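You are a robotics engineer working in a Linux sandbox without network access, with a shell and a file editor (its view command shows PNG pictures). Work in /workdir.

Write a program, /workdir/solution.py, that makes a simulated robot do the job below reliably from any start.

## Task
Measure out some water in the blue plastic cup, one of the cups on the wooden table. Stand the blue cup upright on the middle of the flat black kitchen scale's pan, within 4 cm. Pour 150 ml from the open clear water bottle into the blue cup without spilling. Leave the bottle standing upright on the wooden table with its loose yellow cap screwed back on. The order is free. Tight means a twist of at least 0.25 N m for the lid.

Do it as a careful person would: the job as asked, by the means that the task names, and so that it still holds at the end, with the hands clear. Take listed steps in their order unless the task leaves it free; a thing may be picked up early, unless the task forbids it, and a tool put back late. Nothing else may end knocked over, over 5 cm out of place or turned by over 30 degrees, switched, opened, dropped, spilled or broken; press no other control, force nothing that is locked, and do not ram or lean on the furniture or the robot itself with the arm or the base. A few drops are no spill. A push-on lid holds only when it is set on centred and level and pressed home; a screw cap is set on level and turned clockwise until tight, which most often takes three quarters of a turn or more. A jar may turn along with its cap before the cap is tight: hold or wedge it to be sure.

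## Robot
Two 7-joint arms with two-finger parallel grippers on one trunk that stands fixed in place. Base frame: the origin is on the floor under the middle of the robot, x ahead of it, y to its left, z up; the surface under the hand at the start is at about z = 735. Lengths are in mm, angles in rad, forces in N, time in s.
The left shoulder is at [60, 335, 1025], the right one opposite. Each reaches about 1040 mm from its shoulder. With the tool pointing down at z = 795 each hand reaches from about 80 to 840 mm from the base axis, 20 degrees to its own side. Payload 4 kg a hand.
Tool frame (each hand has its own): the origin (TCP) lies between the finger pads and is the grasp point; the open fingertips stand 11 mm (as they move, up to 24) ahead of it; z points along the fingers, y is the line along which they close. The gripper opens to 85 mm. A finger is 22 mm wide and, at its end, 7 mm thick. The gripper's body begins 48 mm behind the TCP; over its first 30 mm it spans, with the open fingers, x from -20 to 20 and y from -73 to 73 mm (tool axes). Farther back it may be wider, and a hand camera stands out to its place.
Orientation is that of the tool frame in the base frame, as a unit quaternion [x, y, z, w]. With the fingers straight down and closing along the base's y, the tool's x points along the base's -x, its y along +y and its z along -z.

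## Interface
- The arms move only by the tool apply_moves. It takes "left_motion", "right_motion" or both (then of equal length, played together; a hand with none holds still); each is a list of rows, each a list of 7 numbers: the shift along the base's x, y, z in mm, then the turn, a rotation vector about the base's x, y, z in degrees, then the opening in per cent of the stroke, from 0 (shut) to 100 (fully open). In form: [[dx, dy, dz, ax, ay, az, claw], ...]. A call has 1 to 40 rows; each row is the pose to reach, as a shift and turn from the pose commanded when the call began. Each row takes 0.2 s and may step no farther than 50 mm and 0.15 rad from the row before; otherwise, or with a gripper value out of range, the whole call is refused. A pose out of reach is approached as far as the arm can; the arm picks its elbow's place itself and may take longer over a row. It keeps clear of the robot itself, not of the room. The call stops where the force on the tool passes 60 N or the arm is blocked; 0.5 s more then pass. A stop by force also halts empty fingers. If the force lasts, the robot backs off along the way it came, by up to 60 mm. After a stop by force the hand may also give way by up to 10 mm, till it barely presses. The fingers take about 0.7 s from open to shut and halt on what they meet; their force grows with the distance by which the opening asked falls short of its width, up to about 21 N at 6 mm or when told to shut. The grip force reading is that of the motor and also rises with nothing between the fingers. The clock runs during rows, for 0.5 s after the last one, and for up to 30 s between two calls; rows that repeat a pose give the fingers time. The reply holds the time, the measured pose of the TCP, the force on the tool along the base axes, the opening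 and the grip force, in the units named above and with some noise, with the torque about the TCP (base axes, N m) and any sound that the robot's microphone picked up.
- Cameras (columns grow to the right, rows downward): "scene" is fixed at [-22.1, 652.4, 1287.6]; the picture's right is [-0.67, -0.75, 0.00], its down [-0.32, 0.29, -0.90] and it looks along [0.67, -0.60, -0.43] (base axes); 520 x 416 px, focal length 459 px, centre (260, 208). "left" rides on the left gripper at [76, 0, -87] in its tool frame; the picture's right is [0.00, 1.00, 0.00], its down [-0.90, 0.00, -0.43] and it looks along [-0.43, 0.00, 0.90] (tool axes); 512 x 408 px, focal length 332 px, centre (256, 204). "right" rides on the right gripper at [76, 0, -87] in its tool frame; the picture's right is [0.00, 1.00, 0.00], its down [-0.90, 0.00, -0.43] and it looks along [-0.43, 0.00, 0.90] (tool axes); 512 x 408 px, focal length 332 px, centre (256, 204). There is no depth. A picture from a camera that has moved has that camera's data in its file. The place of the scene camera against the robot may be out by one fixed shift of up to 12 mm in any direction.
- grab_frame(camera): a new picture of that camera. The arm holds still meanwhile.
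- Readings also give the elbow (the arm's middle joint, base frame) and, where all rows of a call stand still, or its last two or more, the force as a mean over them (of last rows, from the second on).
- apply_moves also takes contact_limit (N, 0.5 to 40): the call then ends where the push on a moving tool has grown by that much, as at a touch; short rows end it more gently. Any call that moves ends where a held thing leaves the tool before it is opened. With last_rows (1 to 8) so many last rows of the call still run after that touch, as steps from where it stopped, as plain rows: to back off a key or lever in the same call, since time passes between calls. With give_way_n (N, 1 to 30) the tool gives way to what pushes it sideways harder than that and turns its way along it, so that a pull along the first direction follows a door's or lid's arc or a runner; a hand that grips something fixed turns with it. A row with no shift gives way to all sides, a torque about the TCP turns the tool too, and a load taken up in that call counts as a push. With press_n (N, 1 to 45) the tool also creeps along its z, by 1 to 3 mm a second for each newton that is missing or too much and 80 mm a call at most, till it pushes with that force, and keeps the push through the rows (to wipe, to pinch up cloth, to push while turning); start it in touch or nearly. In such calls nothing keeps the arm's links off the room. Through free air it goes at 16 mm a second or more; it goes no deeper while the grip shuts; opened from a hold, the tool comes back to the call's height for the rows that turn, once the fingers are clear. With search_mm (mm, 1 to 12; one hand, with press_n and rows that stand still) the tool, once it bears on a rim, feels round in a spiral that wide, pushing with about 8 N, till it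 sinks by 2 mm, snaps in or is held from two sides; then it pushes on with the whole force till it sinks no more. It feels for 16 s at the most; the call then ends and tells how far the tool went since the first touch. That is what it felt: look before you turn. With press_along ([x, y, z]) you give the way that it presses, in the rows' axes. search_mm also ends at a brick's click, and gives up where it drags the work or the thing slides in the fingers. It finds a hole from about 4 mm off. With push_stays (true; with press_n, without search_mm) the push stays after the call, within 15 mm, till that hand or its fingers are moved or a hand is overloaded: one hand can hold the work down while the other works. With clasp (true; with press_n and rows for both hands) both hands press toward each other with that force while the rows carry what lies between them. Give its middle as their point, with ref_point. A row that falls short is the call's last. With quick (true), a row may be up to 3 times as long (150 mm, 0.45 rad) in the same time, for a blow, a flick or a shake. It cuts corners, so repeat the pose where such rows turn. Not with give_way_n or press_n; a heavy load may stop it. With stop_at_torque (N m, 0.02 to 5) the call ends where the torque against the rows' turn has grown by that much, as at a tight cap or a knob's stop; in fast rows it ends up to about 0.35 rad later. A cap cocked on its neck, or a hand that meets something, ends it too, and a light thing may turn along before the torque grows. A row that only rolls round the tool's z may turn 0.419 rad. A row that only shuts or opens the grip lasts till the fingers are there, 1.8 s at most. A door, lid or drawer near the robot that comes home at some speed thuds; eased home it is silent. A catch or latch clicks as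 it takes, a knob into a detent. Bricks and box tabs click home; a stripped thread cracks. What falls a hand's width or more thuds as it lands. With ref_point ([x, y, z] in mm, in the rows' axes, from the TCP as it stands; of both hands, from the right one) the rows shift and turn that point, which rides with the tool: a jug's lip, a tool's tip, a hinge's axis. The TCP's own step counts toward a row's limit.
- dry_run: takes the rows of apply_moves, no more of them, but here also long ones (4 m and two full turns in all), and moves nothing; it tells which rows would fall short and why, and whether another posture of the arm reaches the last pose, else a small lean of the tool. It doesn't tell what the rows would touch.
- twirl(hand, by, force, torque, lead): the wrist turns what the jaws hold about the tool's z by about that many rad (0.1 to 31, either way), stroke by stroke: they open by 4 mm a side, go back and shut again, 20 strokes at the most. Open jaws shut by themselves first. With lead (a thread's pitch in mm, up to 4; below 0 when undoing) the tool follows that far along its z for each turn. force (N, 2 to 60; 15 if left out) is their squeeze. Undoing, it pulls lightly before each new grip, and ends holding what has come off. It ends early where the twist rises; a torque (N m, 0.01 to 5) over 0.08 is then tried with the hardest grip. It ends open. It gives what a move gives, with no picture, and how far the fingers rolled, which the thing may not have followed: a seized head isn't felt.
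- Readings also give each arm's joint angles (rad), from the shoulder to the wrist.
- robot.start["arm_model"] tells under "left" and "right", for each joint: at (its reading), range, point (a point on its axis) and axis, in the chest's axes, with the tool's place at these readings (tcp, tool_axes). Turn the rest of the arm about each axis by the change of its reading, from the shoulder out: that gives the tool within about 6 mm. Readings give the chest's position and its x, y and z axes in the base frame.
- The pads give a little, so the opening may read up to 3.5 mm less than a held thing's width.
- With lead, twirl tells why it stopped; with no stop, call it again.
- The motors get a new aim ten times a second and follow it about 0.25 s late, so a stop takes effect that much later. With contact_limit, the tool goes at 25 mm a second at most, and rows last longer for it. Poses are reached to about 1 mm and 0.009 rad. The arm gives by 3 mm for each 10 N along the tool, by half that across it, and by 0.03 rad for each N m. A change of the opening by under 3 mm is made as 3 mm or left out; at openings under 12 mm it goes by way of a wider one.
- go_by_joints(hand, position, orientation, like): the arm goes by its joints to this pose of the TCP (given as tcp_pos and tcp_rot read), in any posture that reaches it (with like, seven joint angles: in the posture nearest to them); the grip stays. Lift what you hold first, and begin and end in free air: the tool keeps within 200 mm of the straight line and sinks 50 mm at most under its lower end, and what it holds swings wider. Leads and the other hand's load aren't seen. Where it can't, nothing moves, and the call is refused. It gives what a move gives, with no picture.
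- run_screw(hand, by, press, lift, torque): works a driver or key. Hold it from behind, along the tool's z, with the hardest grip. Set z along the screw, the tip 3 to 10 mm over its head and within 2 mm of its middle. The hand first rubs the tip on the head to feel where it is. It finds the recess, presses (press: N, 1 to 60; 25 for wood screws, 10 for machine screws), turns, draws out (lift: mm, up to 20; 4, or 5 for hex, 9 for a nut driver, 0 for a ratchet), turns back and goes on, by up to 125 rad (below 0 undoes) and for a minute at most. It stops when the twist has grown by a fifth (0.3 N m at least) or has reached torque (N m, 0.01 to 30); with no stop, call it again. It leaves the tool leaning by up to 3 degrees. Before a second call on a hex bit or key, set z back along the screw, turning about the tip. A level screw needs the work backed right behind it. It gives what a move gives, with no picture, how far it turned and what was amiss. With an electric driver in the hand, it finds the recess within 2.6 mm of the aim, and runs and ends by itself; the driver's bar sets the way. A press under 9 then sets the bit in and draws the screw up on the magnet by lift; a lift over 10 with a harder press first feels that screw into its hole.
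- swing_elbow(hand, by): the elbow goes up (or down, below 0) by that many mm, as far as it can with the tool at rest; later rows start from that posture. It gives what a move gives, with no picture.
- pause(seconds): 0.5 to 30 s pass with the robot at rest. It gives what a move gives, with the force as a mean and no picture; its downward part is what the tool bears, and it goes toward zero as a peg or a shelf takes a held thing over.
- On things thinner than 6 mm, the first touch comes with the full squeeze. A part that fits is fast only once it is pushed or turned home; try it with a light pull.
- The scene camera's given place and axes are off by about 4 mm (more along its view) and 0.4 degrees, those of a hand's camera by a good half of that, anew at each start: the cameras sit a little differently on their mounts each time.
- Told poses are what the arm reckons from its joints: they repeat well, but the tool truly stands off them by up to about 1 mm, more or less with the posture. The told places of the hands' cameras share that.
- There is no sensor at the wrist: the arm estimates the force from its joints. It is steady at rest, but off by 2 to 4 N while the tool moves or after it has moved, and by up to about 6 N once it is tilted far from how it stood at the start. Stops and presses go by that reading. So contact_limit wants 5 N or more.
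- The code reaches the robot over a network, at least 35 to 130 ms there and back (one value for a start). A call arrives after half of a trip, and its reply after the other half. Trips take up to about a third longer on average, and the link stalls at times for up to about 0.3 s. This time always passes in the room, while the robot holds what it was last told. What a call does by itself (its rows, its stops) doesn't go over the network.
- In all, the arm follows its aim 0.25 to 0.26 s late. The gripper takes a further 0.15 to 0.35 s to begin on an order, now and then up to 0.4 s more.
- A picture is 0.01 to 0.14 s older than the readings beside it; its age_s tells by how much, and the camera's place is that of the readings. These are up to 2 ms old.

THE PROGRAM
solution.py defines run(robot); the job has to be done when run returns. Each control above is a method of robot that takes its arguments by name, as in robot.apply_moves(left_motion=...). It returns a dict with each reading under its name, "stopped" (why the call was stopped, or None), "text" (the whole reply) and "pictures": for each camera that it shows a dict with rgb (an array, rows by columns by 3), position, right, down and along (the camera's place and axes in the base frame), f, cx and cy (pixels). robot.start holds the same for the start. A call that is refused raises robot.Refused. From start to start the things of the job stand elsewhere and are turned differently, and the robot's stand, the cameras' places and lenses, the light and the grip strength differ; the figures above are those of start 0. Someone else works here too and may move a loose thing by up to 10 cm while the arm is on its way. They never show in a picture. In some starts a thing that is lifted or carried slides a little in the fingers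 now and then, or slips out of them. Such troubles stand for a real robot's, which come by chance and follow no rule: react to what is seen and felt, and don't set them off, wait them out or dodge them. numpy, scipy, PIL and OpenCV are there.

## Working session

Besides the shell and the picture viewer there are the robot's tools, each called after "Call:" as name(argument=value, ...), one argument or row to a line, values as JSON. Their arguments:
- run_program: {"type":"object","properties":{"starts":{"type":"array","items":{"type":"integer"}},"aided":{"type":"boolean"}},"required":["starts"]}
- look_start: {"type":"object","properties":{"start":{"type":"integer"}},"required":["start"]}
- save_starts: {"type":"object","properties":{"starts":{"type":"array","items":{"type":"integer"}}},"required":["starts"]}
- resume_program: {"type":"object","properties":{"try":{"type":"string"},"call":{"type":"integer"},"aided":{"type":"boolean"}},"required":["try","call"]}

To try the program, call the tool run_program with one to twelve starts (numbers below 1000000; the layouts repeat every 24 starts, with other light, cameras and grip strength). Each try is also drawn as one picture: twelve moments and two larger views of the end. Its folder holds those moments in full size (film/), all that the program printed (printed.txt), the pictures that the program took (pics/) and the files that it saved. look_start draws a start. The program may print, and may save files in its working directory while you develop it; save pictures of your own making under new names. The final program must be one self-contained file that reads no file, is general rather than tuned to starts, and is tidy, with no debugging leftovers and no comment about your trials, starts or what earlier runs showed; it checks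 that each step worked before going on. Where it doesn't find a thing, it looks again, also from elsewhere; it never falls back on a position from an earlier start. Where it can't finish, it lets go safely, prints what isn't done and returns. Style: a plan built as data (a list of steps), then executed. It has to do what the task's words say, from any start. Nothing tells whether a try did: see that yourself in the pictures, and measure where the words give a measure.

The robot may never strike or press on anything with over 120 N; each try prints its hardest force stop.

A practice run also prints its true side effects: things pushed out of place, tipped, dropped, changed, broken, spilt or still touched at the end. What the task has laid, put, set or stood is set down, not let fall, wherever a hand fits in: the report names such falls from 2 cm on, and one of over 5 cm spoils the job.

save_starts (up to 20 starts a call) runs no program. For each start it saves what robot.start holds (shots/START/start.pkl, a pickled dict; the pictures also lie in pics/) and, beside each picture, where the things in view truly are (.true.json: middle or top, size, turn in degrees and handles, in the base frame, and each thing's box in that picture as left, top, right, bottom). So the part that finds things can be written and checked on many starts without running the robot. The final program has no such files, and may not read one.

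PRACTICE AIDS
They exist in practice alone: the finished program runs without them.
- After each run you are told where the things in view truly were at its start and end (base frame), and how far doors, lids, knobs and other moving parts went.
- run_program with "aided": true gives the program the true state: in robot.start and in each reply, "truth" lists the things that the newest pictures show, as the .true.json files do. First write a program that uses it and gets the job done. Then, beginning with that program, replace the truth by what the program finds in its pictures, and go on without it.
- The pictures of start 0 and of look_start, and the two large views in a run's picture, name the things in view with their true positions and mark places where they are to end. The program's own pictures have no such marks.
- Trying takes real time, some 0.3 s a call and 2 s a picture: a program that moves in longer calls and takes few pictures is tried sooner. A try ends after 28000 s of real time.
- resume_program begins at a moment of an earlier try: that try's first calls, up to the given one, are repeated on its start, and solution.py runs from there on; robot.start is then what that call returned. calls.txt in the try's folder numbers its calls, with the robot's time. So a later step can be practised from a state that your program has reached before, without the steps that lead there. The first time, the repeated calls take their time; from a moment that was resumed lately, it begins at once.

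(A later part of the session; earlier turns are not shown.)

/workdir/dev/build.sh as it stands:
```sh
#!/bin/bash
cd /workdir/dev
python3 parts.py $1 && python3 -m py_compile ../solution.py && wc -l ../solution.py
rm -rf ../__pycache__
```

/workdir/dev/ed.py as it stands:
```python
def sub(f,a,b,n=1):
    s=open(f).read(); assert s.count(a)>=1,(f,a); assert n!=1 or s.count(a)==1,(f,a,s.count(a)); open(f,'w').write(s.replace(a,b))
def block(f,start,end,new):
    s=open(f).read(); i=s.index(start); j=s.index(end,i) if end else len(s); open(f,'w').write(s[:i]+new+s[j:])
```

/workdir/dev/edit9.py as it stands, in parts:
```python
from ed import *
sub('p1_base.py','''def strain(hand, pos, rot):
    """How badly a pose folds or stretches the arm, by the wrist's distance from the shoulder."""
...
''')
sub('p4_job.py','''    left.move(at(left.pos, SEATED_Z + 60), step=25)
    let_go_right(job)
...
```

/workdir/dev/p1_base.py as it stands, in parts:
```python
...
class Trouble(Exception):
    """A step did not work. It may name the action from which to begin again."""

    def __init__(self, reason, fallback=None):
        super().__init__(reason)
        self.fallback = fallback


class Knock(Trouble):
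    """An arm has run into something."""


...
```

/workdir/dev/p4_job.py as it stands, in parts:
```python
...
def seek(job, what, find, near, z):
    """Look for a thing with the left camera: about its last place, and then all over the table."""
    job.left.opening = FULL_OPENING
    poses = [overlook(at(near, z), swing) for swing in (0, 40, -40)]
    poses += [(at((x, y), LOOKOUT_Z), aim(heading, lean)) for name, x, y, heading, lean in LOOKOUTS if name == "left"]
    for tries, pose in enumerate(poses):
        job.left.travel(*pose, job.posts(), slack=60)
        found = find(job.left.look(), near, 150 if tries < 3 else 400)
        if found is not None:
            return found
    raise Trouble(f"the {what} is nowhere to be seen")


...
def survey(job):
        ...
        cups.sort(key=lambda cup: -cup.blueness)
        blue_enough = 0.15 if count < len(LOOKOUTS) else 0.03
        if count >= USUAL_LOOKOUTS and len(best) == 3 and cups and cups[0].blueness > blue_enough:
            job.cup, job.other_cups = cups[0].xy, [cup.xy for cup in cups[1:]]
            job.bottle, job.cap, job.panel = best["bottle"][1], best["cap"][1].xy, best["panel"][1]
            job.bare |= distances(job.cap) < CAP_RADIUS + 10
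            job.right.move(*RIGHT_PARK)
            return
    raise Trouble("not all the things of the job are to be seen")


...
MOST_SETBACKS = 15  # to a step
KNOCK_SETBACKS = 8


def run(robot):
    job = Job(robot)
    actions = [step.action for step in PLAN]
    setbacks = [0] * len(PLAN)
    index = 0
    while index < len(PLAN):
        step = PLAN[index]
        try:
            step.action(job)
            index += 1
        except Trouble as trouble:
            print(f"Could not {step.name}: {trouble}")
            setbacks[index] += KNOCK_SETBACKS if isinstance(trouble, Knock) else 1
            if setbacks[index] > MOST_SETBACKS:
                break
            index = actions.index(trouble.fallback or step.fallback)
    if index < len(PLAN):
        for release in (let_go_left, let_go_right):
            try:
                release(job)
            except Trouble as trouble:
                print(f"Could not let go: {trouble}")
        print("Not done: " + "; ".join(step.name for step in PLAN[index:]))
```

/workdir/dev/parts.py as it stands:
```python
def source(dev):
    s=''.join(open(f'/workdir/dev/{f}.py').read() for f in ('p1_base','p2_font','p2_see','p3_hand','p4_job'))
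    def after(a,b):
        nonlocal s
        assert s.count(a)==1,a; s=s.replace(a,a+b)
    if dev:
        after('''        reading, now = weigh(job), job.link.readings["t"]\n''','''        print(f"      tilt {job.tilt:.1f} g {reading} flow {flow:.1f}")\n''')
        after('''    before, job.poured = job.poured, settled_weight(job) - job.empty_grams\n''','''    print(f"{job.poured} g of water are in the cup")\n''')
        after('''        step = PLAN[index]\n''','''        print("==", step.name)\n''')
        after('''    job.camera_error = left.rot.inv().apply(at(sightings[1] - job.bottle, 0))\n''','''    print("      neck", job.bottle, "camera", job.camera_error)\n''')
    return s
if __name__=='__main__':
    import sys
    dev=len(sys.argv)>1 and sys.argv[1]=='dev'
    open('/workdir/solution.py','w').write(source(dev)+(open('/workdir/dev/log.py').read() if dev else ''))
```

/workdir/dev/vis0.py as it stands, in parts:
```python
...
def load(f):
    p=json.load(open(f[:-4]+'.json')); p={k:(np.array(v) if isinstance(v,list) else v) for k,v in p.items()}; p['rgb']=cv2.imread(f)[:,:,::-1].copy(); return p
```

View /workdir/dev/g.png

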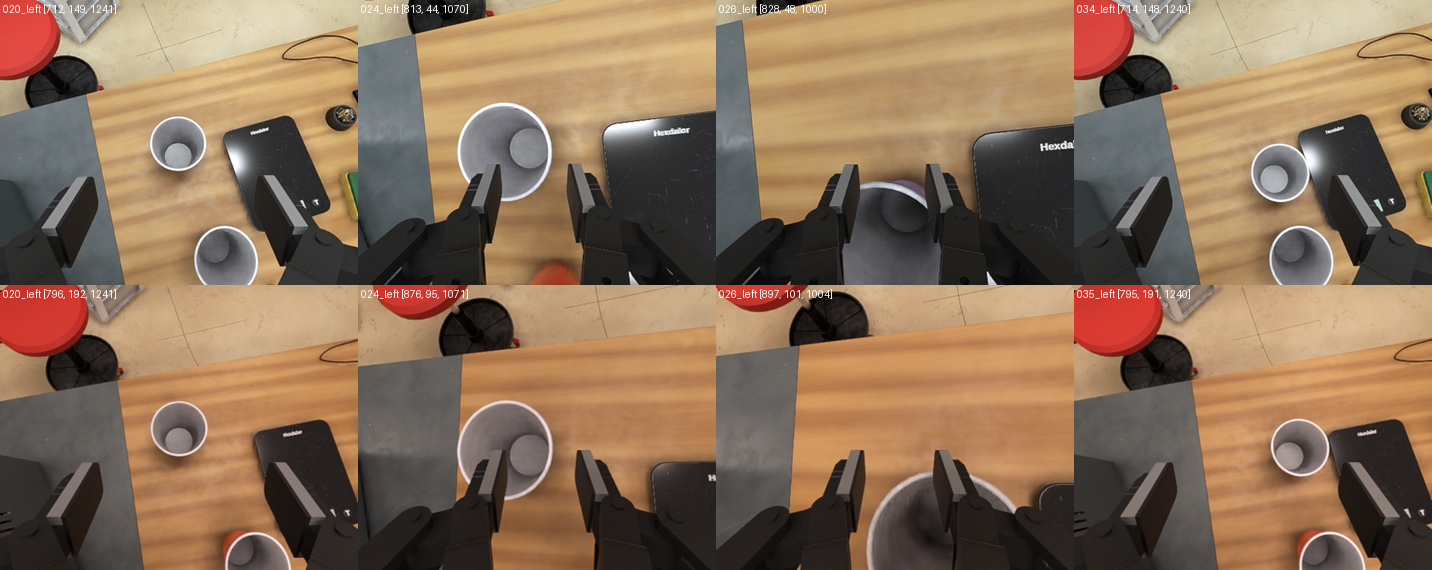

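```bash
cd /workdir/dev; cat > edit10.py <<'E'
from ed import *
sub('p1_base.py','''    """A step did not work. It may name the action from which to begin again."""

''','''    """A step did not work. It may name the action from which to begin again."""

    setbacks = 1  # how many it counts for

''')
sub('p1_base.py','''class Knock(Trouble):
    """An arm has run into something."""
''','''class Missing(Trouble):
    """A search of the whole table has not found a thing."""

    setbacks = 4


class Knock(Trouble):
    """An arm has run into something."""

    setbacks = 8
''')
sub('p4_job.py','''raise Trouble(f"the {what} is nowhere to be seen")''','''raise Missing(f"the {what} is nowhere to be seen")''')
sub('p4_job.py','''raise Trouble("not all the things of the job are to be seen")''','''raise Missing("not all the things of the job are to be seen")''')
sub('p4_job.py','''KNOCK_SETBACKS = 8
''','')
sub('p4_job.py','''KNOCK_SETBACKS if isinstance(trouble, Knock) else 1''','''trouble.setbacks''')
E
python3 edit10.py; ./build.sh; diff final_v7.txt ../solution.py; cp ../solution.py final_v8.txt
```

```text
1501 ../solution.py
53a54,55
>     setbacks = 1  # how many it counts for
> 
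58a61,66
> class Missing(Trouble):
>     """A search of the whole table has not found a thing."""
> 
>     setbacks = 4
> 
> 
61a70,71
>     setbacks = 8
> 
741c751
<     raise Trouble(f"the {what} is nowhere to be seen")
---
>     raise Missing(f"the {what} is nowhere to be seen")
802c812
<     raise Trouble("not all the things of the job are to be seen")
---
>     raise Missing("not all the things of the job are to be seen")
1467d1476
< KNOCK_SETBACKS = 8
1482c1491
<             setbacks[index] += KNOCK_SETBACKS if isinstance(trouble, Knock) else 1
---
>             setbacks[index] += trouble.setbacks
```

Call:
run_program(
  starts=[132,133,134,135,136,137,138,139,140,141],
)

```text
start 132: the program ran to its end; ended at 257 s after 241 calls; force stops 0; side effects: none; picture: runs/046_start132/film.png
truly, at the start (base frame, mm): blue plastic cup middle [975.0, 256.0, 795.0], turned 169.0 degrees; kitchen scale pan top [838.0, 30.0, 753.0], turned -90.0 degrees; water bottle middle [602.0, -104.0, 841.0], turned 116.0 degrees; wooden table extension top [764.0, -110.0, 735.0], turned -90.0 degrees; round file middle [484.0, -164.0, 747.0], turned -78.0 degrees; angle bracket middle [500.0, 160.0, 750.0], turned -65.0 degrees; cup marked SPARE middle [710.0, 200.0, 795.0], turned -90.0 degrees; lid middle [600.0, 120.0, 741.0], turned -90.0 degrees; cup marked SCREWS middle [540.0, -380.0, 795.0], turned -90.0 degrees; sponge middle [720.0, -130.0, 751.0]
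truly, at the end (base frame, mm): blue plastic cup middle [841.0, 25.0, 813.0], turned 139.0 degrees; water bottle middle [566.0, -26.0, 841.0], turned 126.0 degrees; wooden table extension top [764.0, -110.0, 735.0], turned -90.0 degrees; cup marked SCREWS middle [540.0, -380.0, 795.0], turned -90.0 degrees; cup marked SPARE middle [710.0, 200.0, 795.0], turned -90.0 degrees; kitchen scale tare button middle [734.0, -25.0, 754.0], slid to -0.0 (shut 0.0, open 2.0); kitchen scale middle [820.0, 30.0, 744.0], turned -90.0 degrees; sponge middle [720.0, -130.0, 751.0]; circuit board middle [710.0, -300.0, 741.0], turned -90.0 degrees; round file middle [484.0, -164.0, 747.0], turned -78.0 degrees; angle bracket middle [500.0, 160.0, 750.0], turned -65.0 degrees
truly, parts that move: kitchen scale tare button slides from 0 (shut) to 2 (open) mm: -0 at the start, -0 to -0 on the way, -0 at the end; temperature dial turns from 0 (shut) to 270 (open) degrees: 0 at the start, 0 to 0 on the way, 0 at the end
The cap is on the bottle and the cup holds 151 g of water.

start 133: the program ran to its end; ended at 272 s after 248 calls; force stops 0; side effects: none; picture: runs/046_start133/film.png
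truly, at the start (base frame, mm): blue plastic cup middle [874.0, 256.0, 795.0], turned 30.0 degrees; kitchen scale pan top [788.0, -20.0, 753.0], turned -90.0 degrees; water bottle middle [522.0, -92.0, 841.0], turned -4.0 degrees; wooden table extension top [714.0, -160.0, 735.0], turned -90.0 degrees; emergency stop button middle [575.0, 588.0, 1090.0], slid to 0.0 (shut 0.0, open 8.0); enable button middle [505.0, 574.0, 853.0], slid to -0.0 (shut 0.0, open 4.0); round file middle [434.0, -214.0, 747.0], turned -78.0 degrees; solder spool middle [398.0, 663.0, 750.0], turned -90.0 degrees
truly, at the end (base frame, mm): blue plastic cup middle [788.0, -26.0, 813.0], turned -2.0 degrees; water bottle middle [521.0, -80.0, 841.0], turned -5.0 degrees; wooden table extension top [714.0, -160.0, 735.0], turned -90.0 degrees; lid middle [521.0, -80.0, 945.0], turned 137.0 degrees; cup marked SCREWS middle [490.0, -430.0, 795.0], turned -90.0 degrees; cup marked SPARE middle [660.0, 150.0, 795.0], turned -90.0 degrees; kitchen scale tare button middle [684.0, -75.0, 754.0], slid to -0.0 (shut 0.0, open 2.0); kitchen scale middle [770.0, -20.0, 744.0], turned -90.0 degrees; circuit board middle [660.0, -350.0, 741.0], turned -90.0 degrees; round file middle [434.0, -214.0, 747.0], turned -78.0 degrees; sponge middle [670.0, -180.0, 751.0]; angle bracket middle [450.0, 110.0, 750.0], turned -65.0 degrees
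truly, parts that move: emergency stop button slides from 0 (shut) to 8 (open) mm: 0 at the start, 0 to 0 on the way, 0 at the end; enable button slides from 0 (shut) to 4 (open) mm: -0 at the start, -0 to -0 on the way, -0 at the end; kitchen scale tare button slides from 0 (shut) to 2 (open) mm: -0 at the start, -0 to -0 on the way, -0 at the end; temperature dial turns from 0 (shut) to 270 (open) degrees: 0 at the start, 0 to 0 on the way, 0 at the end
The cap is on the bottle and the cup holds 149 g of water.

start 134: the program ran to its end; ended at 272 s after 249 calls; force stops 0; side effects: none; picture: runs/046_start134/film.png
truly, at the start (base frame, mm): blue plastic cup middle [953.0, 147.0, 795.0], turned 87.0 degrees; kitchen scale pan top [788.0, -20.0, 753.0], turned -90.0 degrees; water bottle middle [432.0, -1.0, 841.0], turned -175.0 degrees; wooden table extension top [714.0, -160.0, 735.0], turned -90.0 degrees; round file middle [434.0, -214.0, 747.0], turned -78.0 degrees; lid middle [550.0, 70.0, 741.0], turned -90.0 degrees; sponge middle [670.0, -180.0, 751.0]; kitchen scale tare button middle [684.0, -75.0, 754.0], slid to -0.0 (shut 0.0, open 2.0); angle bracket middle [450.0, 110.0, 750.0], turned -65.0 degrees; cup marked SCREWS middle [490.0, -430.0, 795.0], turned -90.0 degrees; cup marked SPARE middle [660.0, 150.0, 795.0], turned -90.0 degrees; circuit board middle [660.0, -350.0, 741.0], turned -90.0 degrees
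truly, at the end (base frame, mm): blue plastic cup middle [791.0, -27.0, 813.0], turned 57.0 degrees; water bottle middle [520.0, -81.0, 841.0], turned 172.0 degrees; wooden table extension top [714.0, -160.0, 735.0], turned -90.0 degrees; lid middle [520.0, -81.0, 945.0], turned 17.0 degrees; cup marked SCREWS middle [490.0, -430.0, 795.0], turned -90.0 degrees; cup marked SPARE middle [660.0, 150.0, 795.0], turned -90.0 degrees; kitchen scale tare button middle [684.0, -75.0, 754.0], slid to -0.0 (shut 0.0, open 2.0); kitchen scale middle [770.0, -20.0, 744.0], turned -90.0 degrees; circuit board middle [660.0, -350.0, 741.0], turned -90.0 degrees; round file middle [434.0, -214.0, 747.0], turned -78.0 degrees; sponge middle [670.0, -180.0, 751.0]; angle bracket middle [450.0, 110.0, 750.0], turned -65.0 degrees
truly, parts that move: kitchen scale tare button slides from 0 (shut) to 2 (open) mm: -0 at the start, -0 to -0 on the way, -0 at the end; temperature dial turns from 0 (shut) to 270 (open) degrees: 0 at the start, 0 to 0 on the way, 0 at the end
The cap is on the bottle and the cup holds 149 g of water.

start 135: the program ran to its end; ended at 258 s after 245 calls; force stops 0; side effects: none; picture: runs/046_start135/film.png
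truly, at the start (base frame, mm): blue plastic cup middle [871.0, 164.0, 795.0], turned -74.0 degrees; kitchen scale pan top [788.0, -20.0, 753.0], turned -90.0 degrees; water bottle middle [597.0, -38.0, 841.0], turned -165.0 degrees; wooden table extension top [714.0, -160.0, 735.0], turned -90.0 degrees; round file middle [434.0, -214.0, 747.0], turned -78.0 degrees; angle bracket middle [450.0, 110.0, 750.0], turned -65.0 degrees
truly, at the end (base frame, mm): blue plastic cup middle [793.0, -21.0, 813.0], turned -103.0 degrees; water bottle middle [529.0, -78.0, 841.0], turned -154.0 degrees; wooden table extension top [714.0, -160.0, 735.0], turned -90.0 degrees; lid middle [529.0, -78.0, 945.0], turned 136.0 degrees; cup marked SCREWS middle [490.0, -430.0, 795.0], turned -90.0 degrees; cup marked SPARE middle [660.0, 150.0, 795.0], turned -90.0 degrees; kitchen scale tare button middle [684.0, -75.0, 754.0], slid to -0.0 (shut 0.0, open 2.0); kitchen scale middle [770.0, -20.0, 744.0], turned -90.0 degrees; circuit board middle [660.0, -350.0, 741.0], turned -90.0 degrees; round file middle [434.0, -214.0, 747.0], turned -78.0 degrees; sponge middle [670.0, -180.0, 751.0]; angle bracket middle [450.0, 110.0, 750.0], turned -65.0 degrees
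truly, parts that move: kitchen scale tare button slides from 0 (shut) to 2 (open) mm: -0 at the start, -0 to -0 on the way, -0 at the end; station power switch turns from -10 (shut) to 10 (open) degrees: -10 at the start, -10 to -10 on the way, -10 at the end; temperature dial turns from 0 (shut) to 270 (open) degrees: 0 at the start, 0 to 0 on the way, 0 at the end
The cap is on the bottle and the cup holds 148 g of water.

start 136: the program ran to its end; ended at 269 s after 250 calls; force stops 0; side effects: none; picture: runs/046_start136/film.png
truly, at the start (base frame, mm): blue plastic cup middle [797.0, 156.0, 795.0], turned 63.0 degrees; kitchen scale pan top [738.0, -70.0, 753.0], turned -90.0 degrees; water bottle middle [525.0, -52.0, 841.0], turned -62.0 degrees; wooden table extension top [664.0, -210.0, 735.0], turned -90.0 degrees; cup marked SPARE middle [610.0, 100.0, 795.0], turned -90.0 degrees; angle bracket middle [400.0, 60.0, 750.0], turned -65.0 degrees; lid middle [500.0, 20.0, 741.0], turned -90.0 degrees; round file middle [384.0, -264.0, 747.0], turned -78.0 degrees
truly, at the end (base frame, mm): blue plastic cup middle [738.0, -64.0, 813.0], turned 36.0 degrees; kitchen scale pan top [738.0, -70.0, 753.0], turned -90.0 degrees; water bottle middle [476.0, -126.0, 841.0], turned -34.0 degrees; wooden table extension top [664.0, -210.0, 735.0], turned -90.0 degrees; lid middle [476.0, -126.0, 945.0], turned 121.0 degrees; cup marked SPARE middle [610.0, 100.0, 795.0], turned -90.0 degrees; cup marked SCREWS middle [440.0, -480.0, 795.0], turned -90.0 degrees; kitchen scale tare button middle [634.0, -125.0, 754.0], slid to -0.0 (shut 0.0, open 2.0); kitchen scale middle [720.0, -70.0, 744.0], turned -90.0 degrees; circuit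 board middle [610.0, -400.0, 741.0], turned -90.0 degrees; sponge middle [620.0, -230.0, 751.0]; round file middle [384.0, -264.0, 747.0], turned -78.0 degrees; soldering iron middle [753.0, -360.0, 784.0], turned -90.0 degrees
truly, parts that move: kitchen scale tare button slides from 0 (shut) to 2 (open) mm: -0 at the start, -0 to -0 on the way, -0 at the end; station power switch turns from -10 (shut) to 10 (open) degrees: -10 at the start, -10 to -10 on the way, -10 at the end; temperature dial turns from 0 (shut) to 270 (open) degrees: 0 at the start, 0 to 0 on the way, 0 at the end
The cap is on the bottle and the cup holds 150 g of water.

start 137: the program ran to its end; ended at 281 s after 251 calls; force stops 0; side effects: none; picture: runs/046_start137/film.png
truly, at the start (base frame, mm): blue plastic cup middle [944.0, 153.0, 795.0], turned -89.0 degrees; kitchen scale pan top [738.0, -70.0, 753.0], turned -90.0 degrees; water bottle middle [378.0, -78.0, 841.0], turned -73.0 degrees; wooden table extension top [664.0, -210.0, 735.0], turned -90.0 degrees; cup marked SPARE middle [610.0, 100.0, 795.0], turned -90.0 degrees; angle bracket middle [400.0, 60.0, 750.0], turned -65.0 degrees; round file middle [384.0, -264.0, 747.0], turned -78.0 degrees; lid middle [500.0, 20.0, 741.0], turned -90.0 degrees; cup marked SCREWS middle [440.0, -480.0, 795.0], turned -90.0 degrees; sponge middle [620.0, -230.0, 751.0]; drive cabinet middle [657.0, 513.0, 905.0], turned -73.0 degrees
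truly, at the end (base frame, mm): blue plastic cup middle [740.0, -75.0, 813.0], turned -111.0 degrees; water bottle middle [477.0, -125.0, 841.0], turned -95.0 degrees; wooden table extension top [664.0, -210.0, 735.0], turned -90.0 degrees; lid middle [477.0, -125.0, 945.0], turned 138.0 degrees; cup marked SPARE middle [610.0, 100.0, 795.0], turned -90.0 degrees; cup marked SCREWS middle [440.0, -480.0, 795.0], turned -90.0 degrees; kitchen scale tare button middle [634.0, -125.0, 754.0], slid to -0.0 (shut 0.0, open 2.0); kitchen scale middle [720.0, -70.0, 744.0], turned -90.0 degrees; circuit board middle [610.0, -400.0, 741.0], turned -90.0 degrees; sponge middle [620.0, -230.0, 751.0]; round file middle [384.0, -264.0, 747.0], turned -78.0 degrees; soldering iron middle [753.0, -360.0, 784.0], turned -90.0 degrees; angle bracket middle [400.0, 60.0, 750.0], turned -65.0 degrees
truly, parts that move: kitchen scale tare button slides from 0 (shut) to 2 (open) mm: -0 at the start, -0 to -0 on the way, -0 at the end; temperature dial turns from 0 (shut) to 270 (open) degrees: 0 at the start, 0 to 0 on the way, 0 at the end; station power switch turns from -10 (shut) to 10 (open) degrees: -10 at the start, -10 to -10 on the way, -10 at the end
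The cap is on the bottle and the cup holds 151 g of water.

start 138: the program ran to its end; ended at 313 s after 302 calls; force stops 0; side effects: none; picture: runs/046_start138/film.png
truly, at the start (base frame, mm): blue plastic cup middle [935.0, 200.0, 795.0], turned -17.0 degrees; kitchen scale pan top [788.0, -70.0, 753.0], turned -90.0 degrees; water bottle middle [424.0, -51.0, 841.0], turned -53.0 degrees; wooden table extension top [714.0, -210.0, 735.0], turned -90.0 degrees; enable button middle [505.0, 524.0, 853.0], slid to -0.0 (shut 0.0, open 4.0); solder spool middle [398.0, 613.0, 750.0], turned -90.0 degrees; round file middle [434.0, -264.0, 747.0], turned -78.0 degrees; cabinet mains switch middle [509.0, 523.0, 762.0], turned to 10.0 degrees (shut -10.0, open 10.0)
truly, at the end (base frame, mm): blue plastic cup middle [794.0, -75.0, 813.0], turned -56.0 degrees; kitchen scale pan top [788.0, -70.0, 753.0], turned -90.0 degrees; water bottle middle [483.0, -111.0, 841.0], turned -60.0 degrees; wooden table extension top [714.0, -210.0, 735.0], turned -90.0 degrees; lid middle [483.0, -111.0, 945.0], turned 17.0 degrees; cup marked SPARE middle [660.0, 100.0, 795.0], turned -90.0 degrees; cup marked SCREWS middle [490.0, -480.0, 795.0], turned -90.0 degrees; kitchen scale tare button middle [684.0, -125.0, 754.0], slid to -0.0 (shut 0.0, open 2.0); kitchen scale middle [770.0, -70.0, 744.0], turned -90.0 degrees; round file middle [434.0, -264.0, 747.0], turned -78.0 degrees; circuit board middle [660.0, -400.0, 741.0], turned -90.0 degrees; sponge middle [670.0, -230.0, 751.0]; angle bracket middle [450.0, 60.0, 750.0], turned -65.0 degrees
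truly, parts that move: enable button slides from 0 (shut) to 4 (open) mm: -0 at the start, -0 to -0 on the way, -0 at the end; cabinet mains switch turns from -10 (shut) to 10 (open) degrees: 10 at the start, 10 to 10 on the way, 10 at the end; kitchen scale tare button slides from 0 (shut) to 2 (open) mm: -0 at the start, -0 to -0 on the way, -0 at the end; temperature dial turns from 0 (shut) to 270 (open) degrees: 0 at the start, 0 to 0 on the way, 0 at the end
Could not stand the cup on the scale: stopped in row 10 (left hand): the held thing left the tool; the commanded pose is now the measured one
Could not pour the water: the bottle has slid down in the fingers
The cap is on the bottle and the cup holds 148 g of water.

start 139: the program ran to its end; ended at 301 s after 283 calls; force stops 0; side effects: none; picture: runs/046_start139/film.png
truly, at the start (base frame, mm): blue plastic cup middle [630.0, 282.0, 795.0], turned -95.0 degrees; kitchen scale pan top [738.0, -70.0, 753.0], turned -90.0 degrees; water bottle middle [486.0, -183.0, 841.0], turned -12.0 degrees; wooden table extension top [664.0, -210.0, 735.0], turned -90.0 degrees; round file middle [384.0, -264.0, 747.0], turned -78.0 degrees; sponge middle [620.0, -230.0, 751.0]; kitchen scale tare button middle [634.0, -125.0, 754.0], slid to -0.0 (shut 0.0, open 2.0); cup marked SCREWS middle [440.0, -480.0, 795.0], turned -90.0 degrees; lid middle [500.0, 20.0, 741.0], turned -90.0 degrees; angle bracket middle [400.0, 60.0, 750.0], turned -65.0 degrees; circuit board middle [610.0, -400.0, 741.0], turned -90.0 degrees
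truly, at the end (base frame, mm): blue plastic cup middle [743.0, -69.0, 813.0], turned -152.0 degrees; kitchen scale pan top [738.0, -70.0, 753.0], turned -90.0 degrees; water bottle middle [476.0, -128.0, 841.0], turned -35.0 degrees; wooden table extension top [664.0, -210.0, 735.0], turned -90.0 degrees; lid middle [476.0, -128.0, 945.0], turned 10.0 degrees; cup marked SPARE middle [610.0, 100.0, 795.0], turned -90.0 degrees; cup marked SCREWS middle [440.0, -480.0, 795.0], turned -90.0 degrees; kitchen scale tare button middle [634.0, -125.0, 754.0], slid to -0.0 (shut 0.0, open 2.0); kitchen scale middle [720.0, -70.0, 744.0], turned -90.0 degrees; circuit board middle [610.0, -400.0, 741.0], turned -90.0 degrees; sponge middle [620.0, -230.0, 751.0]; round file middle [384.0, -264.0, 747.0], turned -78.0 degrees; soldering iron middle [753.0, -360.0, 784.0], turned -90.0 degrees; angle bracket middle [400.0, 60.0, 750.0], turned -65.0 degrees
truly, parts that move: kitchen scale tare button slides from 0 (shut) to 2 (open) mm: -0 at the start, -0 to -0 on the way, -0 at the end; emergency stop button slides from 0 (shut) to 8 (open) mm: 0 at the start, 0 to 0 on the way, 0 at the end; enable button slides from 0 (shut) to 4 (open) mm: -0 at the start, -0 to -0 on the way, -0 at the end; cabinet mains switch turns from -10 (shut) to 10 (open) degrees: 10 at the start, 10 to 10 on the way, 10 at the end; station power switch turns from -10 (shut) to 10 (open) degrees: -10 at the start, -10 to -10 on the way, -10 at the end; temperature dial turns from 0 (shut) to 270 (open) degrees: 0 at the start, 0 to 0 on the way, 0 at the end
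Could not pour the water: the bottle has slid down in the fingers
The cap is on the bottle and the cup holds 146 g of water.

start 140: the program ran to its end; ended at 310 s after 259 calls; force stops 0; side effects: none; picture: runs/046_start140/film.png
truly, at the start (base frame, mm): blue plastic cup middle [659.0, 350.0, 795.0], turned -25.0 degrees; kitchen scale pan top [738.0, 30.0, 753.0], turned -90.0 degrees; water bottle middle [539.0, 3.0, 841.0], turned 155.0 degrees; wooden table extension top [664.0, -110.0, 735.0], turned -90.0 degrees; round file middle [384.0, -164.0, 747.0], turned -78.0 degrees; emergency stop button middle [525.0, 638.0, 1090.0], slid to 0.0 (shut 0.0, open 8.0); angle bracket middle [400.0, 160.0, 750.0], turned -65.0 degrees; cup marked SPARE middle [610.0, 200.0, 795.0], turned -90.0 degrees
truly, at the end (base frame, mm): blue plastic cup middle [738.0, 33.0, 813.0], turned -71.0 degrees; kitchen scale pan top [738.0, 30.0, 753.0], turned -90.0 degrees; water bottle middle [574.0, -16.0, 841.0], turned 149.0 degrees; wooden table extension top [664.0, -110.0, 735.0], turned -90.0 degrees; lid middle [574.0, -16.0, 945.0], turned 128.0 degrees; cup marked SCREWS middle [440.0, -380.0, 795.0], turned -90.0 degrees; cup marked SPARE middle [610.0, 200.0, 795.0], turned -90.0 degrees; kitchen scale tare button middle [634.0, -25.0, 754.0], slid to -0.0 (shut 0.0, open 2.0); kitchen scale middle [720.0, 30.0, 744.0], turned -90.0 degrees; circuit board middle [610.0, -300.0, 741.0], turned -90.0 degrees; steel parts dish middle [600.0, -500.0, 757.0], turned -90.0 degrees; sponge middle [620.0, -130.0, 751.0]; soldering iron middle [753.0, -260.0, 784.0], turned -90.0 degrees
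truly, parts that move: emergency stop button slides from 0 (shut) to 8 (open) mm: 0 at the start, 0 to 0 on the way, 0 at the end; kitchen scale tare button slides from 0 (shut) to 2 (open) mm: -0 at the start, -0 to -0 on the way, -0 at the end; enable button slides from 0 (shut) to 4 (open) mm: -0 at the start, -0 to -0 on the way, -0 at the end; cabinet mains switch turns from -10 (shut) to 10 (open) degrees: 10 at the start, 10 to 10 on the way, 10 at the end; station power switch turns from -10 (shut) to 10 (open) degrees: -10 at the start, -10 to -10 on the way, -10 at the end; temperature dial turns from 0 (shut) to 270 (open) degrees: 0 at the start, 0 to 0 on the way, 0 at the end
Could not pick up the cap: stopped in row 7 (left hand): the held thing left the tool; the commanded pose is now the measured one
The cap is on the bottle and the cup holds 149 g of water.

start 141: the program ran to its end; ended at 304 s after 271 calls; force stops 0; side effects: none; picture: runs/046_start141/film.png
truly, at the start (base frame, mm): blue plastic cup middle [700.0, 350.0, 795.0], turned 33.0 degrees; kitchen scale pan top [788.0, 30.0, 753.0], turned -90.0 degrees; water bottle middle [590.0, -8.0, 841.0], turned -155.0 degrees; wooden table extension top [714.0, -110.0, 735.0], turned -90.0 degrees; emergency stop button middle [575.0, 638.0, 1090.0], slid to 0.0 (shut 0.0, open 8.0); enable button middle [505.0, 624.0, 853.0], slid to -0.0 (shut 0.0, open 4.0); round file middle [434.0, -164.0, 747.0], turned -78.0 degrees; solder spool middle [398.0, 713.0, 750.0], turned -90.0 degrees; cabinet mains switch middle [510.0, 623.0, 762.0], turned to 10.0 degrees (shut -10.0, open 10.0); cup marked SCREWS middle [490.0, -380.0, 795.0], turned -90.0 degrees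; sponge middle [670.0, -130.0, 751.0]
truly, at the end (base frame, mm): blue plastic cup middle [781.0, 30.0, 813.0], turned -24.0 degrees; water bottle middle [565.0, -34.0, 841.0], turned -159.0 degrees; wooden table extension top [714.0, -110.0, 735.0], turned -90.0 degrees; lid middle [565.0, -34.0, 945.0], turned 123.0 degrees; cup marked SCREWS middle [490.0, -380.0, 795.0], turned -90.0 degrees; cup marked SPARE middle [660.0, 200.0, 795.0], turned -90.0 degrees; kitchen scale tare button middle [684.0, -25.0, 754.0], slid to -0.0 (shut 0.0, open 2.0); kitchen scale middle [770.0, 30.0, 744.0], turned -90.0 degrees; circuit board middle [660.0, -300.0, 741.0], turned -90.0 degrees; sponge middle [670.0, -130.0, 751.0]; steel parts dish middle [650.0, -500.0, 757.0], turned -90.0 degrees; round file middle [434.0, -164.0, 747.0], turned -78.0 degrees; angle bracket middle [450.0, 160.0, 750.0], turned -65.0 degrees
truly, parts that move: emergency stop button slides from 0 (shut) to 8 (open) mm: 0 at the start, 0 to 0 on the way, 0 at the end; enable button slides from 0 (shut) to 4 (open) mm: -0 at the start, -0 to -0 on the way, -0 at the end; cabinet mains switch turns from -10 (shut) to 10 (open) degrees: 10 at the start, 10 to 10 on the way, 10 at the end; kitchen scale tare button slides from 0 (shut) to 2 (open) mm: -0 at the start, -0 to -0 on the way, -0 at the end; station power switch turns from -10 (shut) to 10 (open) degrees: -10 at the start, -10 to -10 on the way, -10 at the end; temperature dial turns from 0 (shut) to 270 (open) degrees: 0 at the start, 0 to 0 on the way, 0 at the end
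Could not pour the water: the bottle has slid down in the fingers
The cap is on the bottle and the cup holds 147 g of water.
```

```bash
cd /workdir/dev; python3 - <<'E'
from PIL import Image,ImageDraw
import glob,os
rows=[]
m=Image.new('RGB',(5*384,4*306))
for i,s in enumerate(range(132,142)):
    d=f'/workdir/runs/046_start{s}'
    pics=sorted(glob.glob(d+'/pics/*_left.png'))
    last=Image.open(pics[-1]).resize((384,306),Image.LANCZOS)
    film=Image.open(sorted(glob.glob(d+'/film/*.png'))[-1]).convert('RGB').resize((384,306),Image.LANCZOS)
    ImageDraw.Draw(film).text((3,3),str(s),fill='yellow')
    m.paste(film,((i%5)*384,(i//5)*612)); m.paste(last,((i%5)*384,(i//5)*612+306))
m.save('g.png')
E
cmp ../solution.py ../runs/046_start141/solution.py && echo same; grep -h -i "force" ../runs/046_start13*/printed.txt | head
```

```text
same
```

View /workdir/dev/g.png

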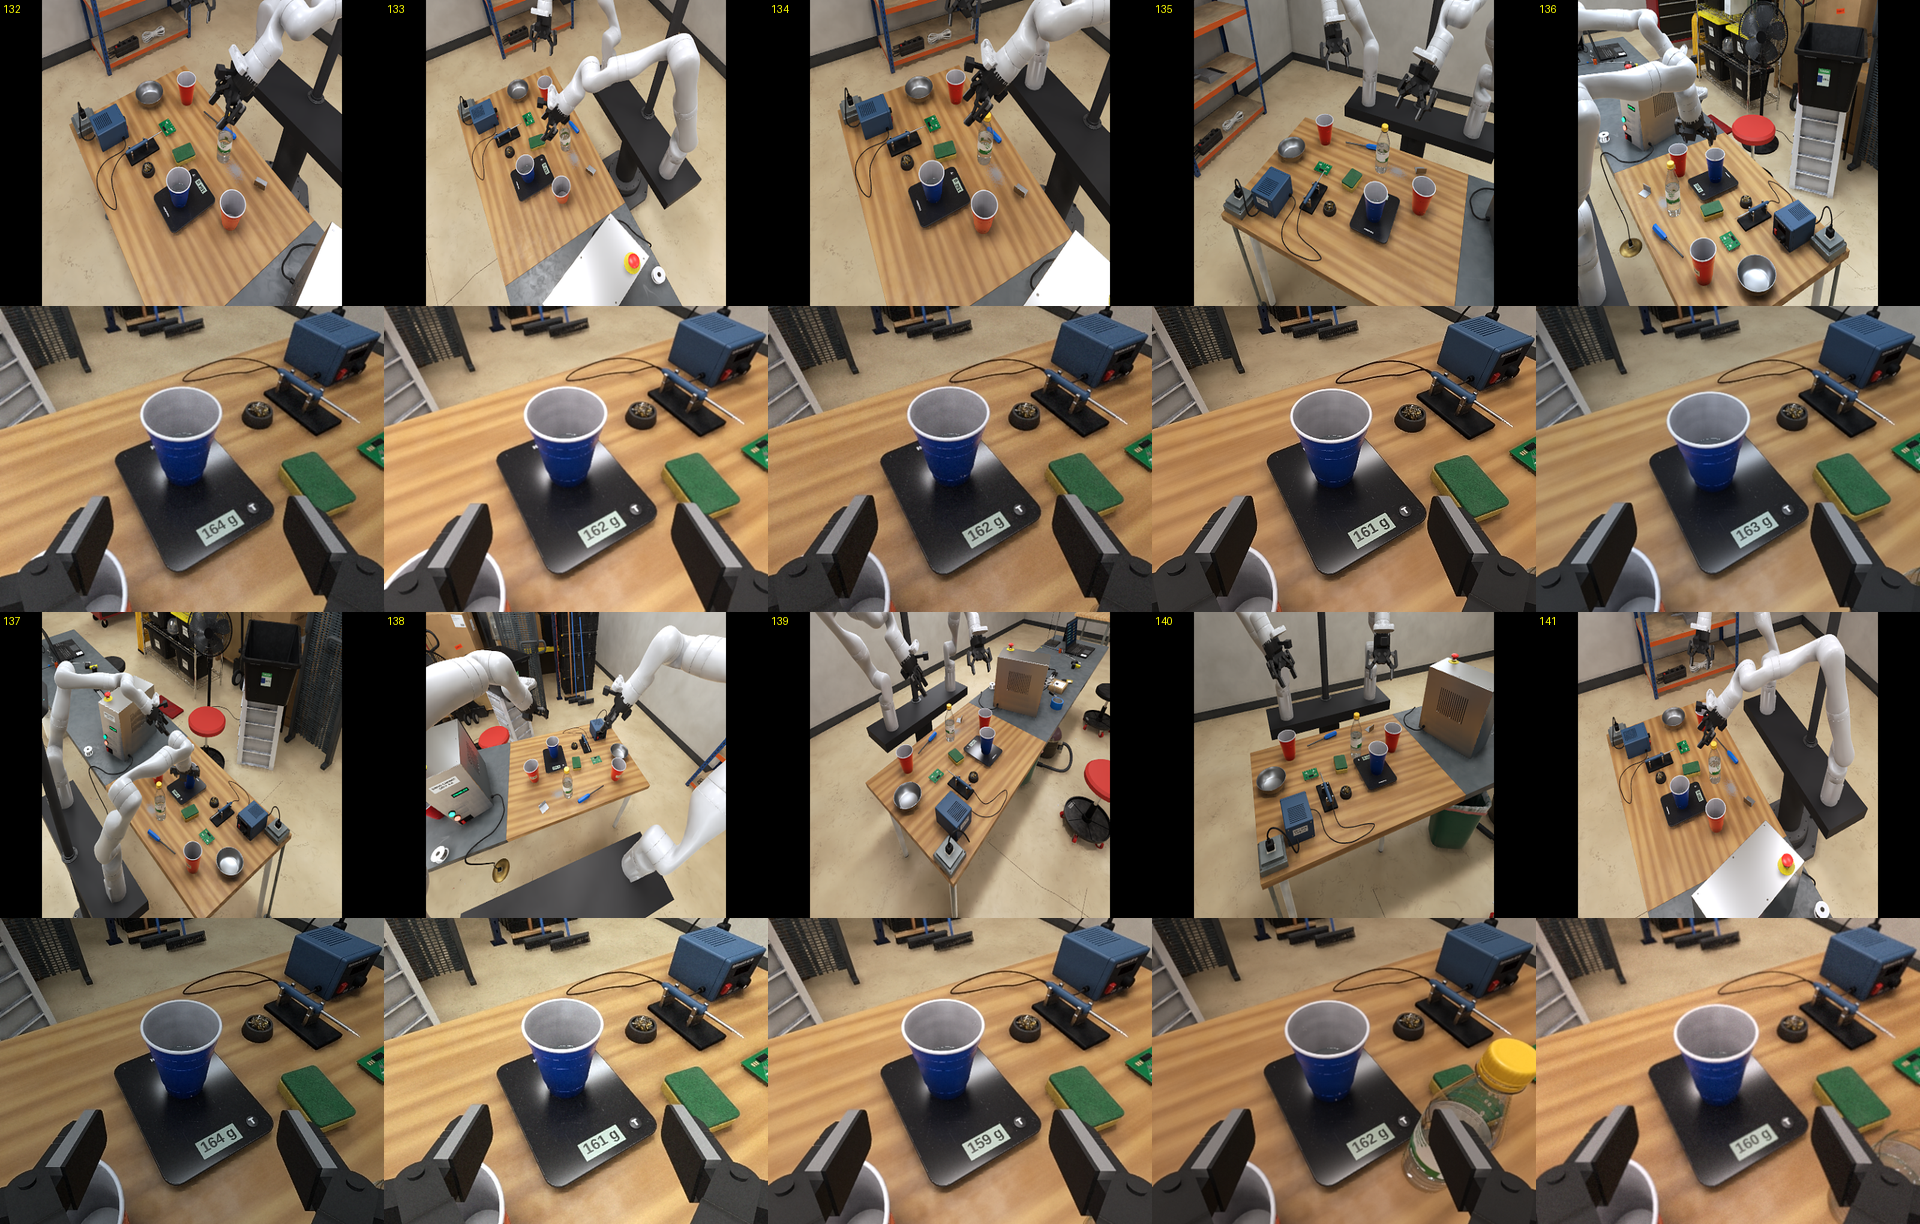

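View /workdir/runs/046_start132/film.png

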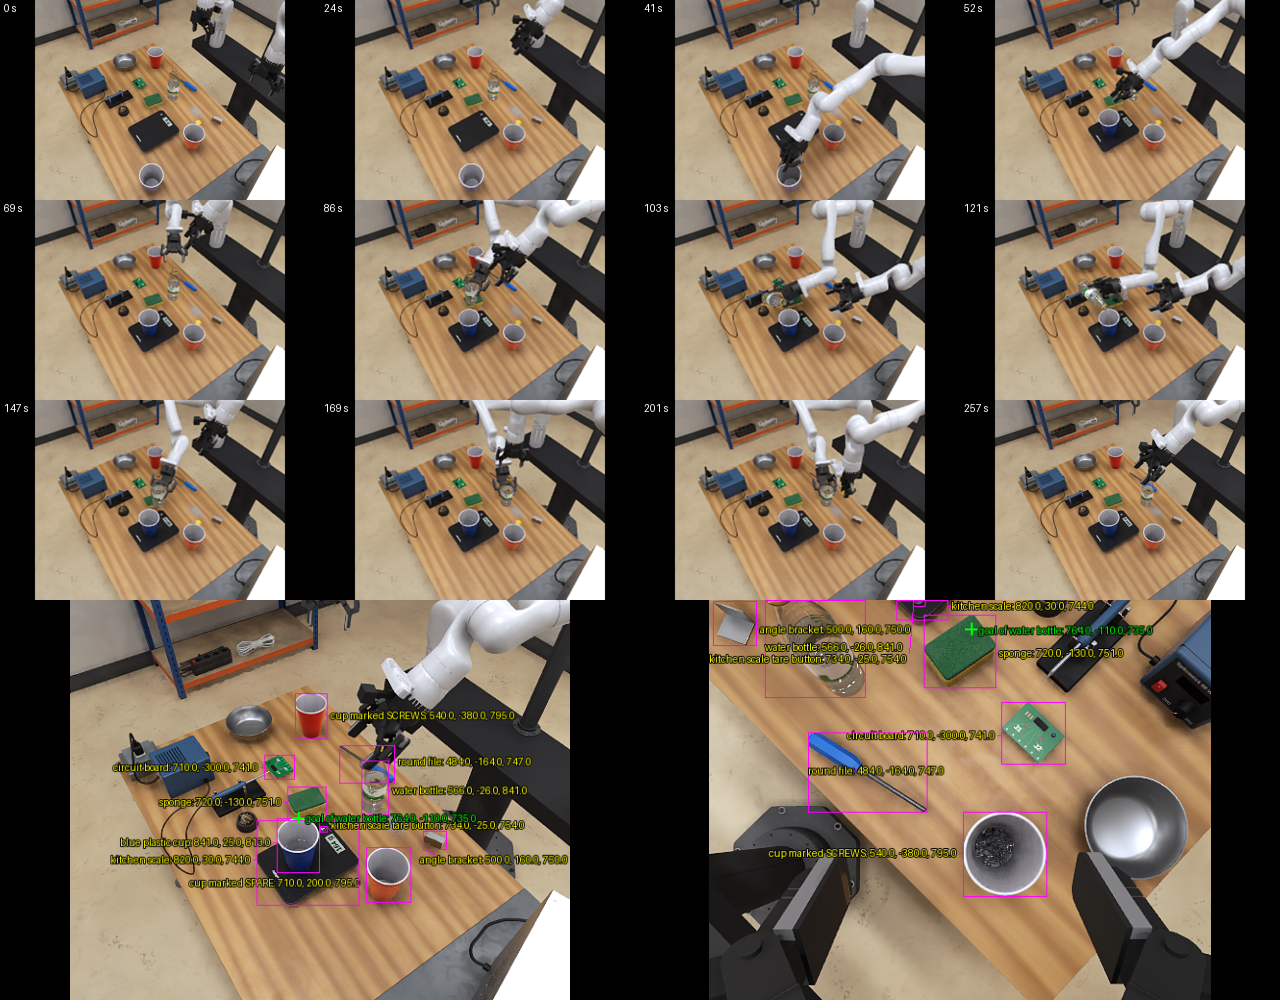

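```bash
cd /workdir/dev; python3 - <<'E'
from PIL import Image,ImageDraw
import glob,json
m=Image.new('RGB',(5*384,2*306))
for i,s in enumerate(range(132,142)):
    pics=sorted(glob.glob(f'/workdir/runs/046_start{s}/pics/*_left.png'))
    p=[q for q in pics if json.load(open(q[:-4]+'.json'))['position'][2]>1180][-1]
    a=Image.open(p).resize((384,306),Image.LANCZOS); ImageDraw.Draw(a).text((3,3),f'{s} {p[-12:]}',fill='white')
    m.paste(a,((i%5)*384,(i//5)*306))
m.save('g.png')
E
grep -n -i -E "open\(|pickle|truth|start [0-9]|trial|debug|TODO" ../solution.py; grep -n "#" ../solution.py | grep -v '|' | grep -v -- '-----' | cut -c1-170
```

```text
44:# Balls (x, y, z, radius in tool axes) that cover a hand with its cameras and wrist.
54:    setbacks = 1  # how many it counts for
159:Cap = namedtuple("Cap", "xy axis")  # the axis has a heading only if the cap stands on its edge
162:# The scale's digits and its "g", one character to the millimetre.
371:    misfits[1:] += 2.5  # a flat cap is the likelier
410:    glyphs = {char: np.array([[" .+#".index(dot) / 3 for dot in line[i]] for line in lines], np.float32)
513:        self.rest = None  # the pose in which what it holds would stand on something
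622:# Hand, x, y, heading and lean. Those after the first few serve only while something is missing.
643:        self.camera_error = None  # of the left camera, in tool axes
644:        self.capping = None  # the bottle's place and the right hand's heading while the cap goes on
647:        self.tilt = 0.0  # of the bottle
648:        self.brink = DRY_TILT  # the tilt up to which the water has been poured off
737:    with suppress(Trouble):  # with the other arm in the way, it works on as it stands
763:            break  # the fingers may hide it by now, and their grip will tell
820:CUP_SWING = 6.0  # how far the hanging cup's foot swings toward the fingers
822:# Poses for reading the scale: TCP from the pan's middle, heading and lean.
1167:# Where the hands face each other to pass the cap.
1375:    # The camera's error has put the cap off the middle of the pads, along their width.
1476:MOST_SETBACKS = 15  # to a step
```

View /workdir/dev/g.png

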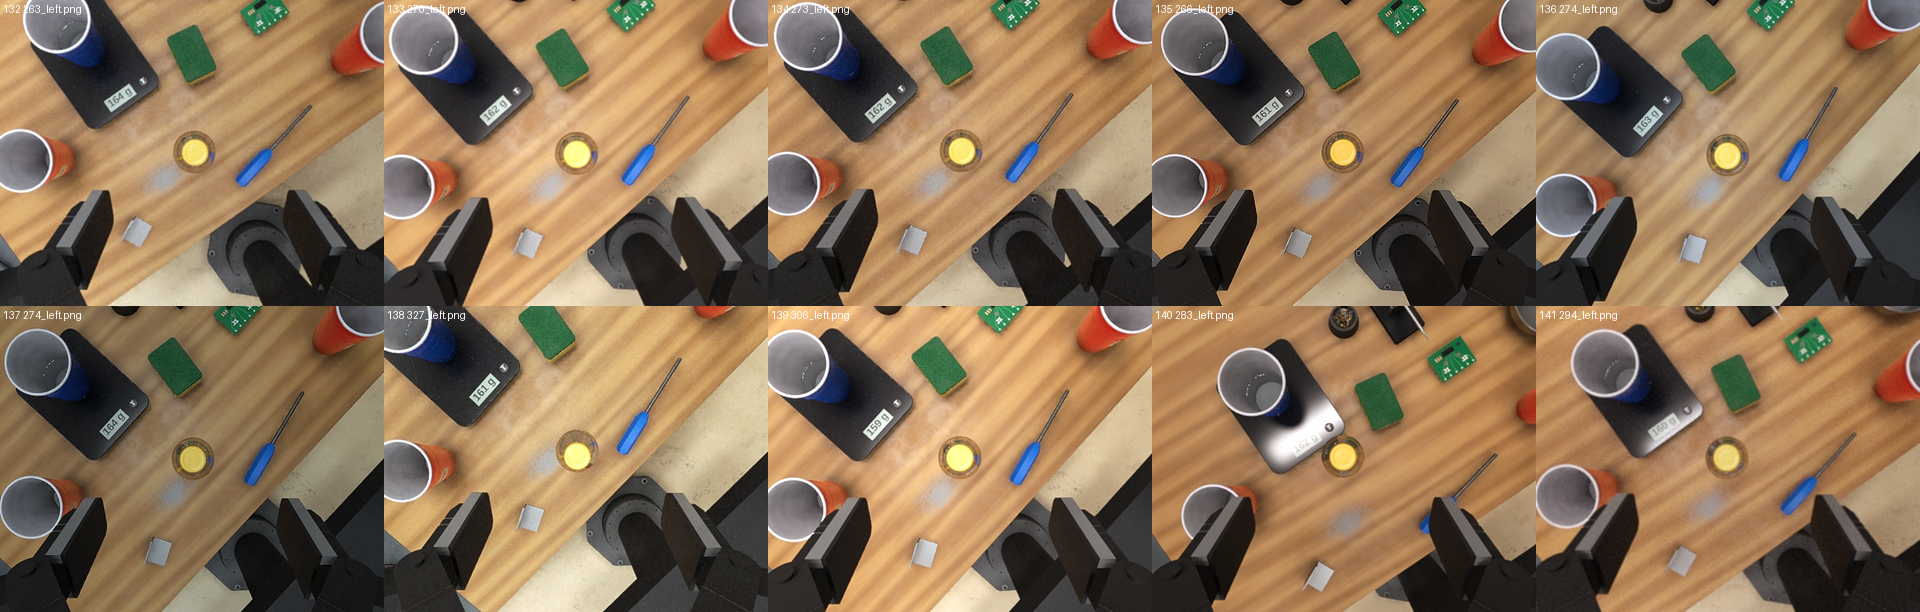

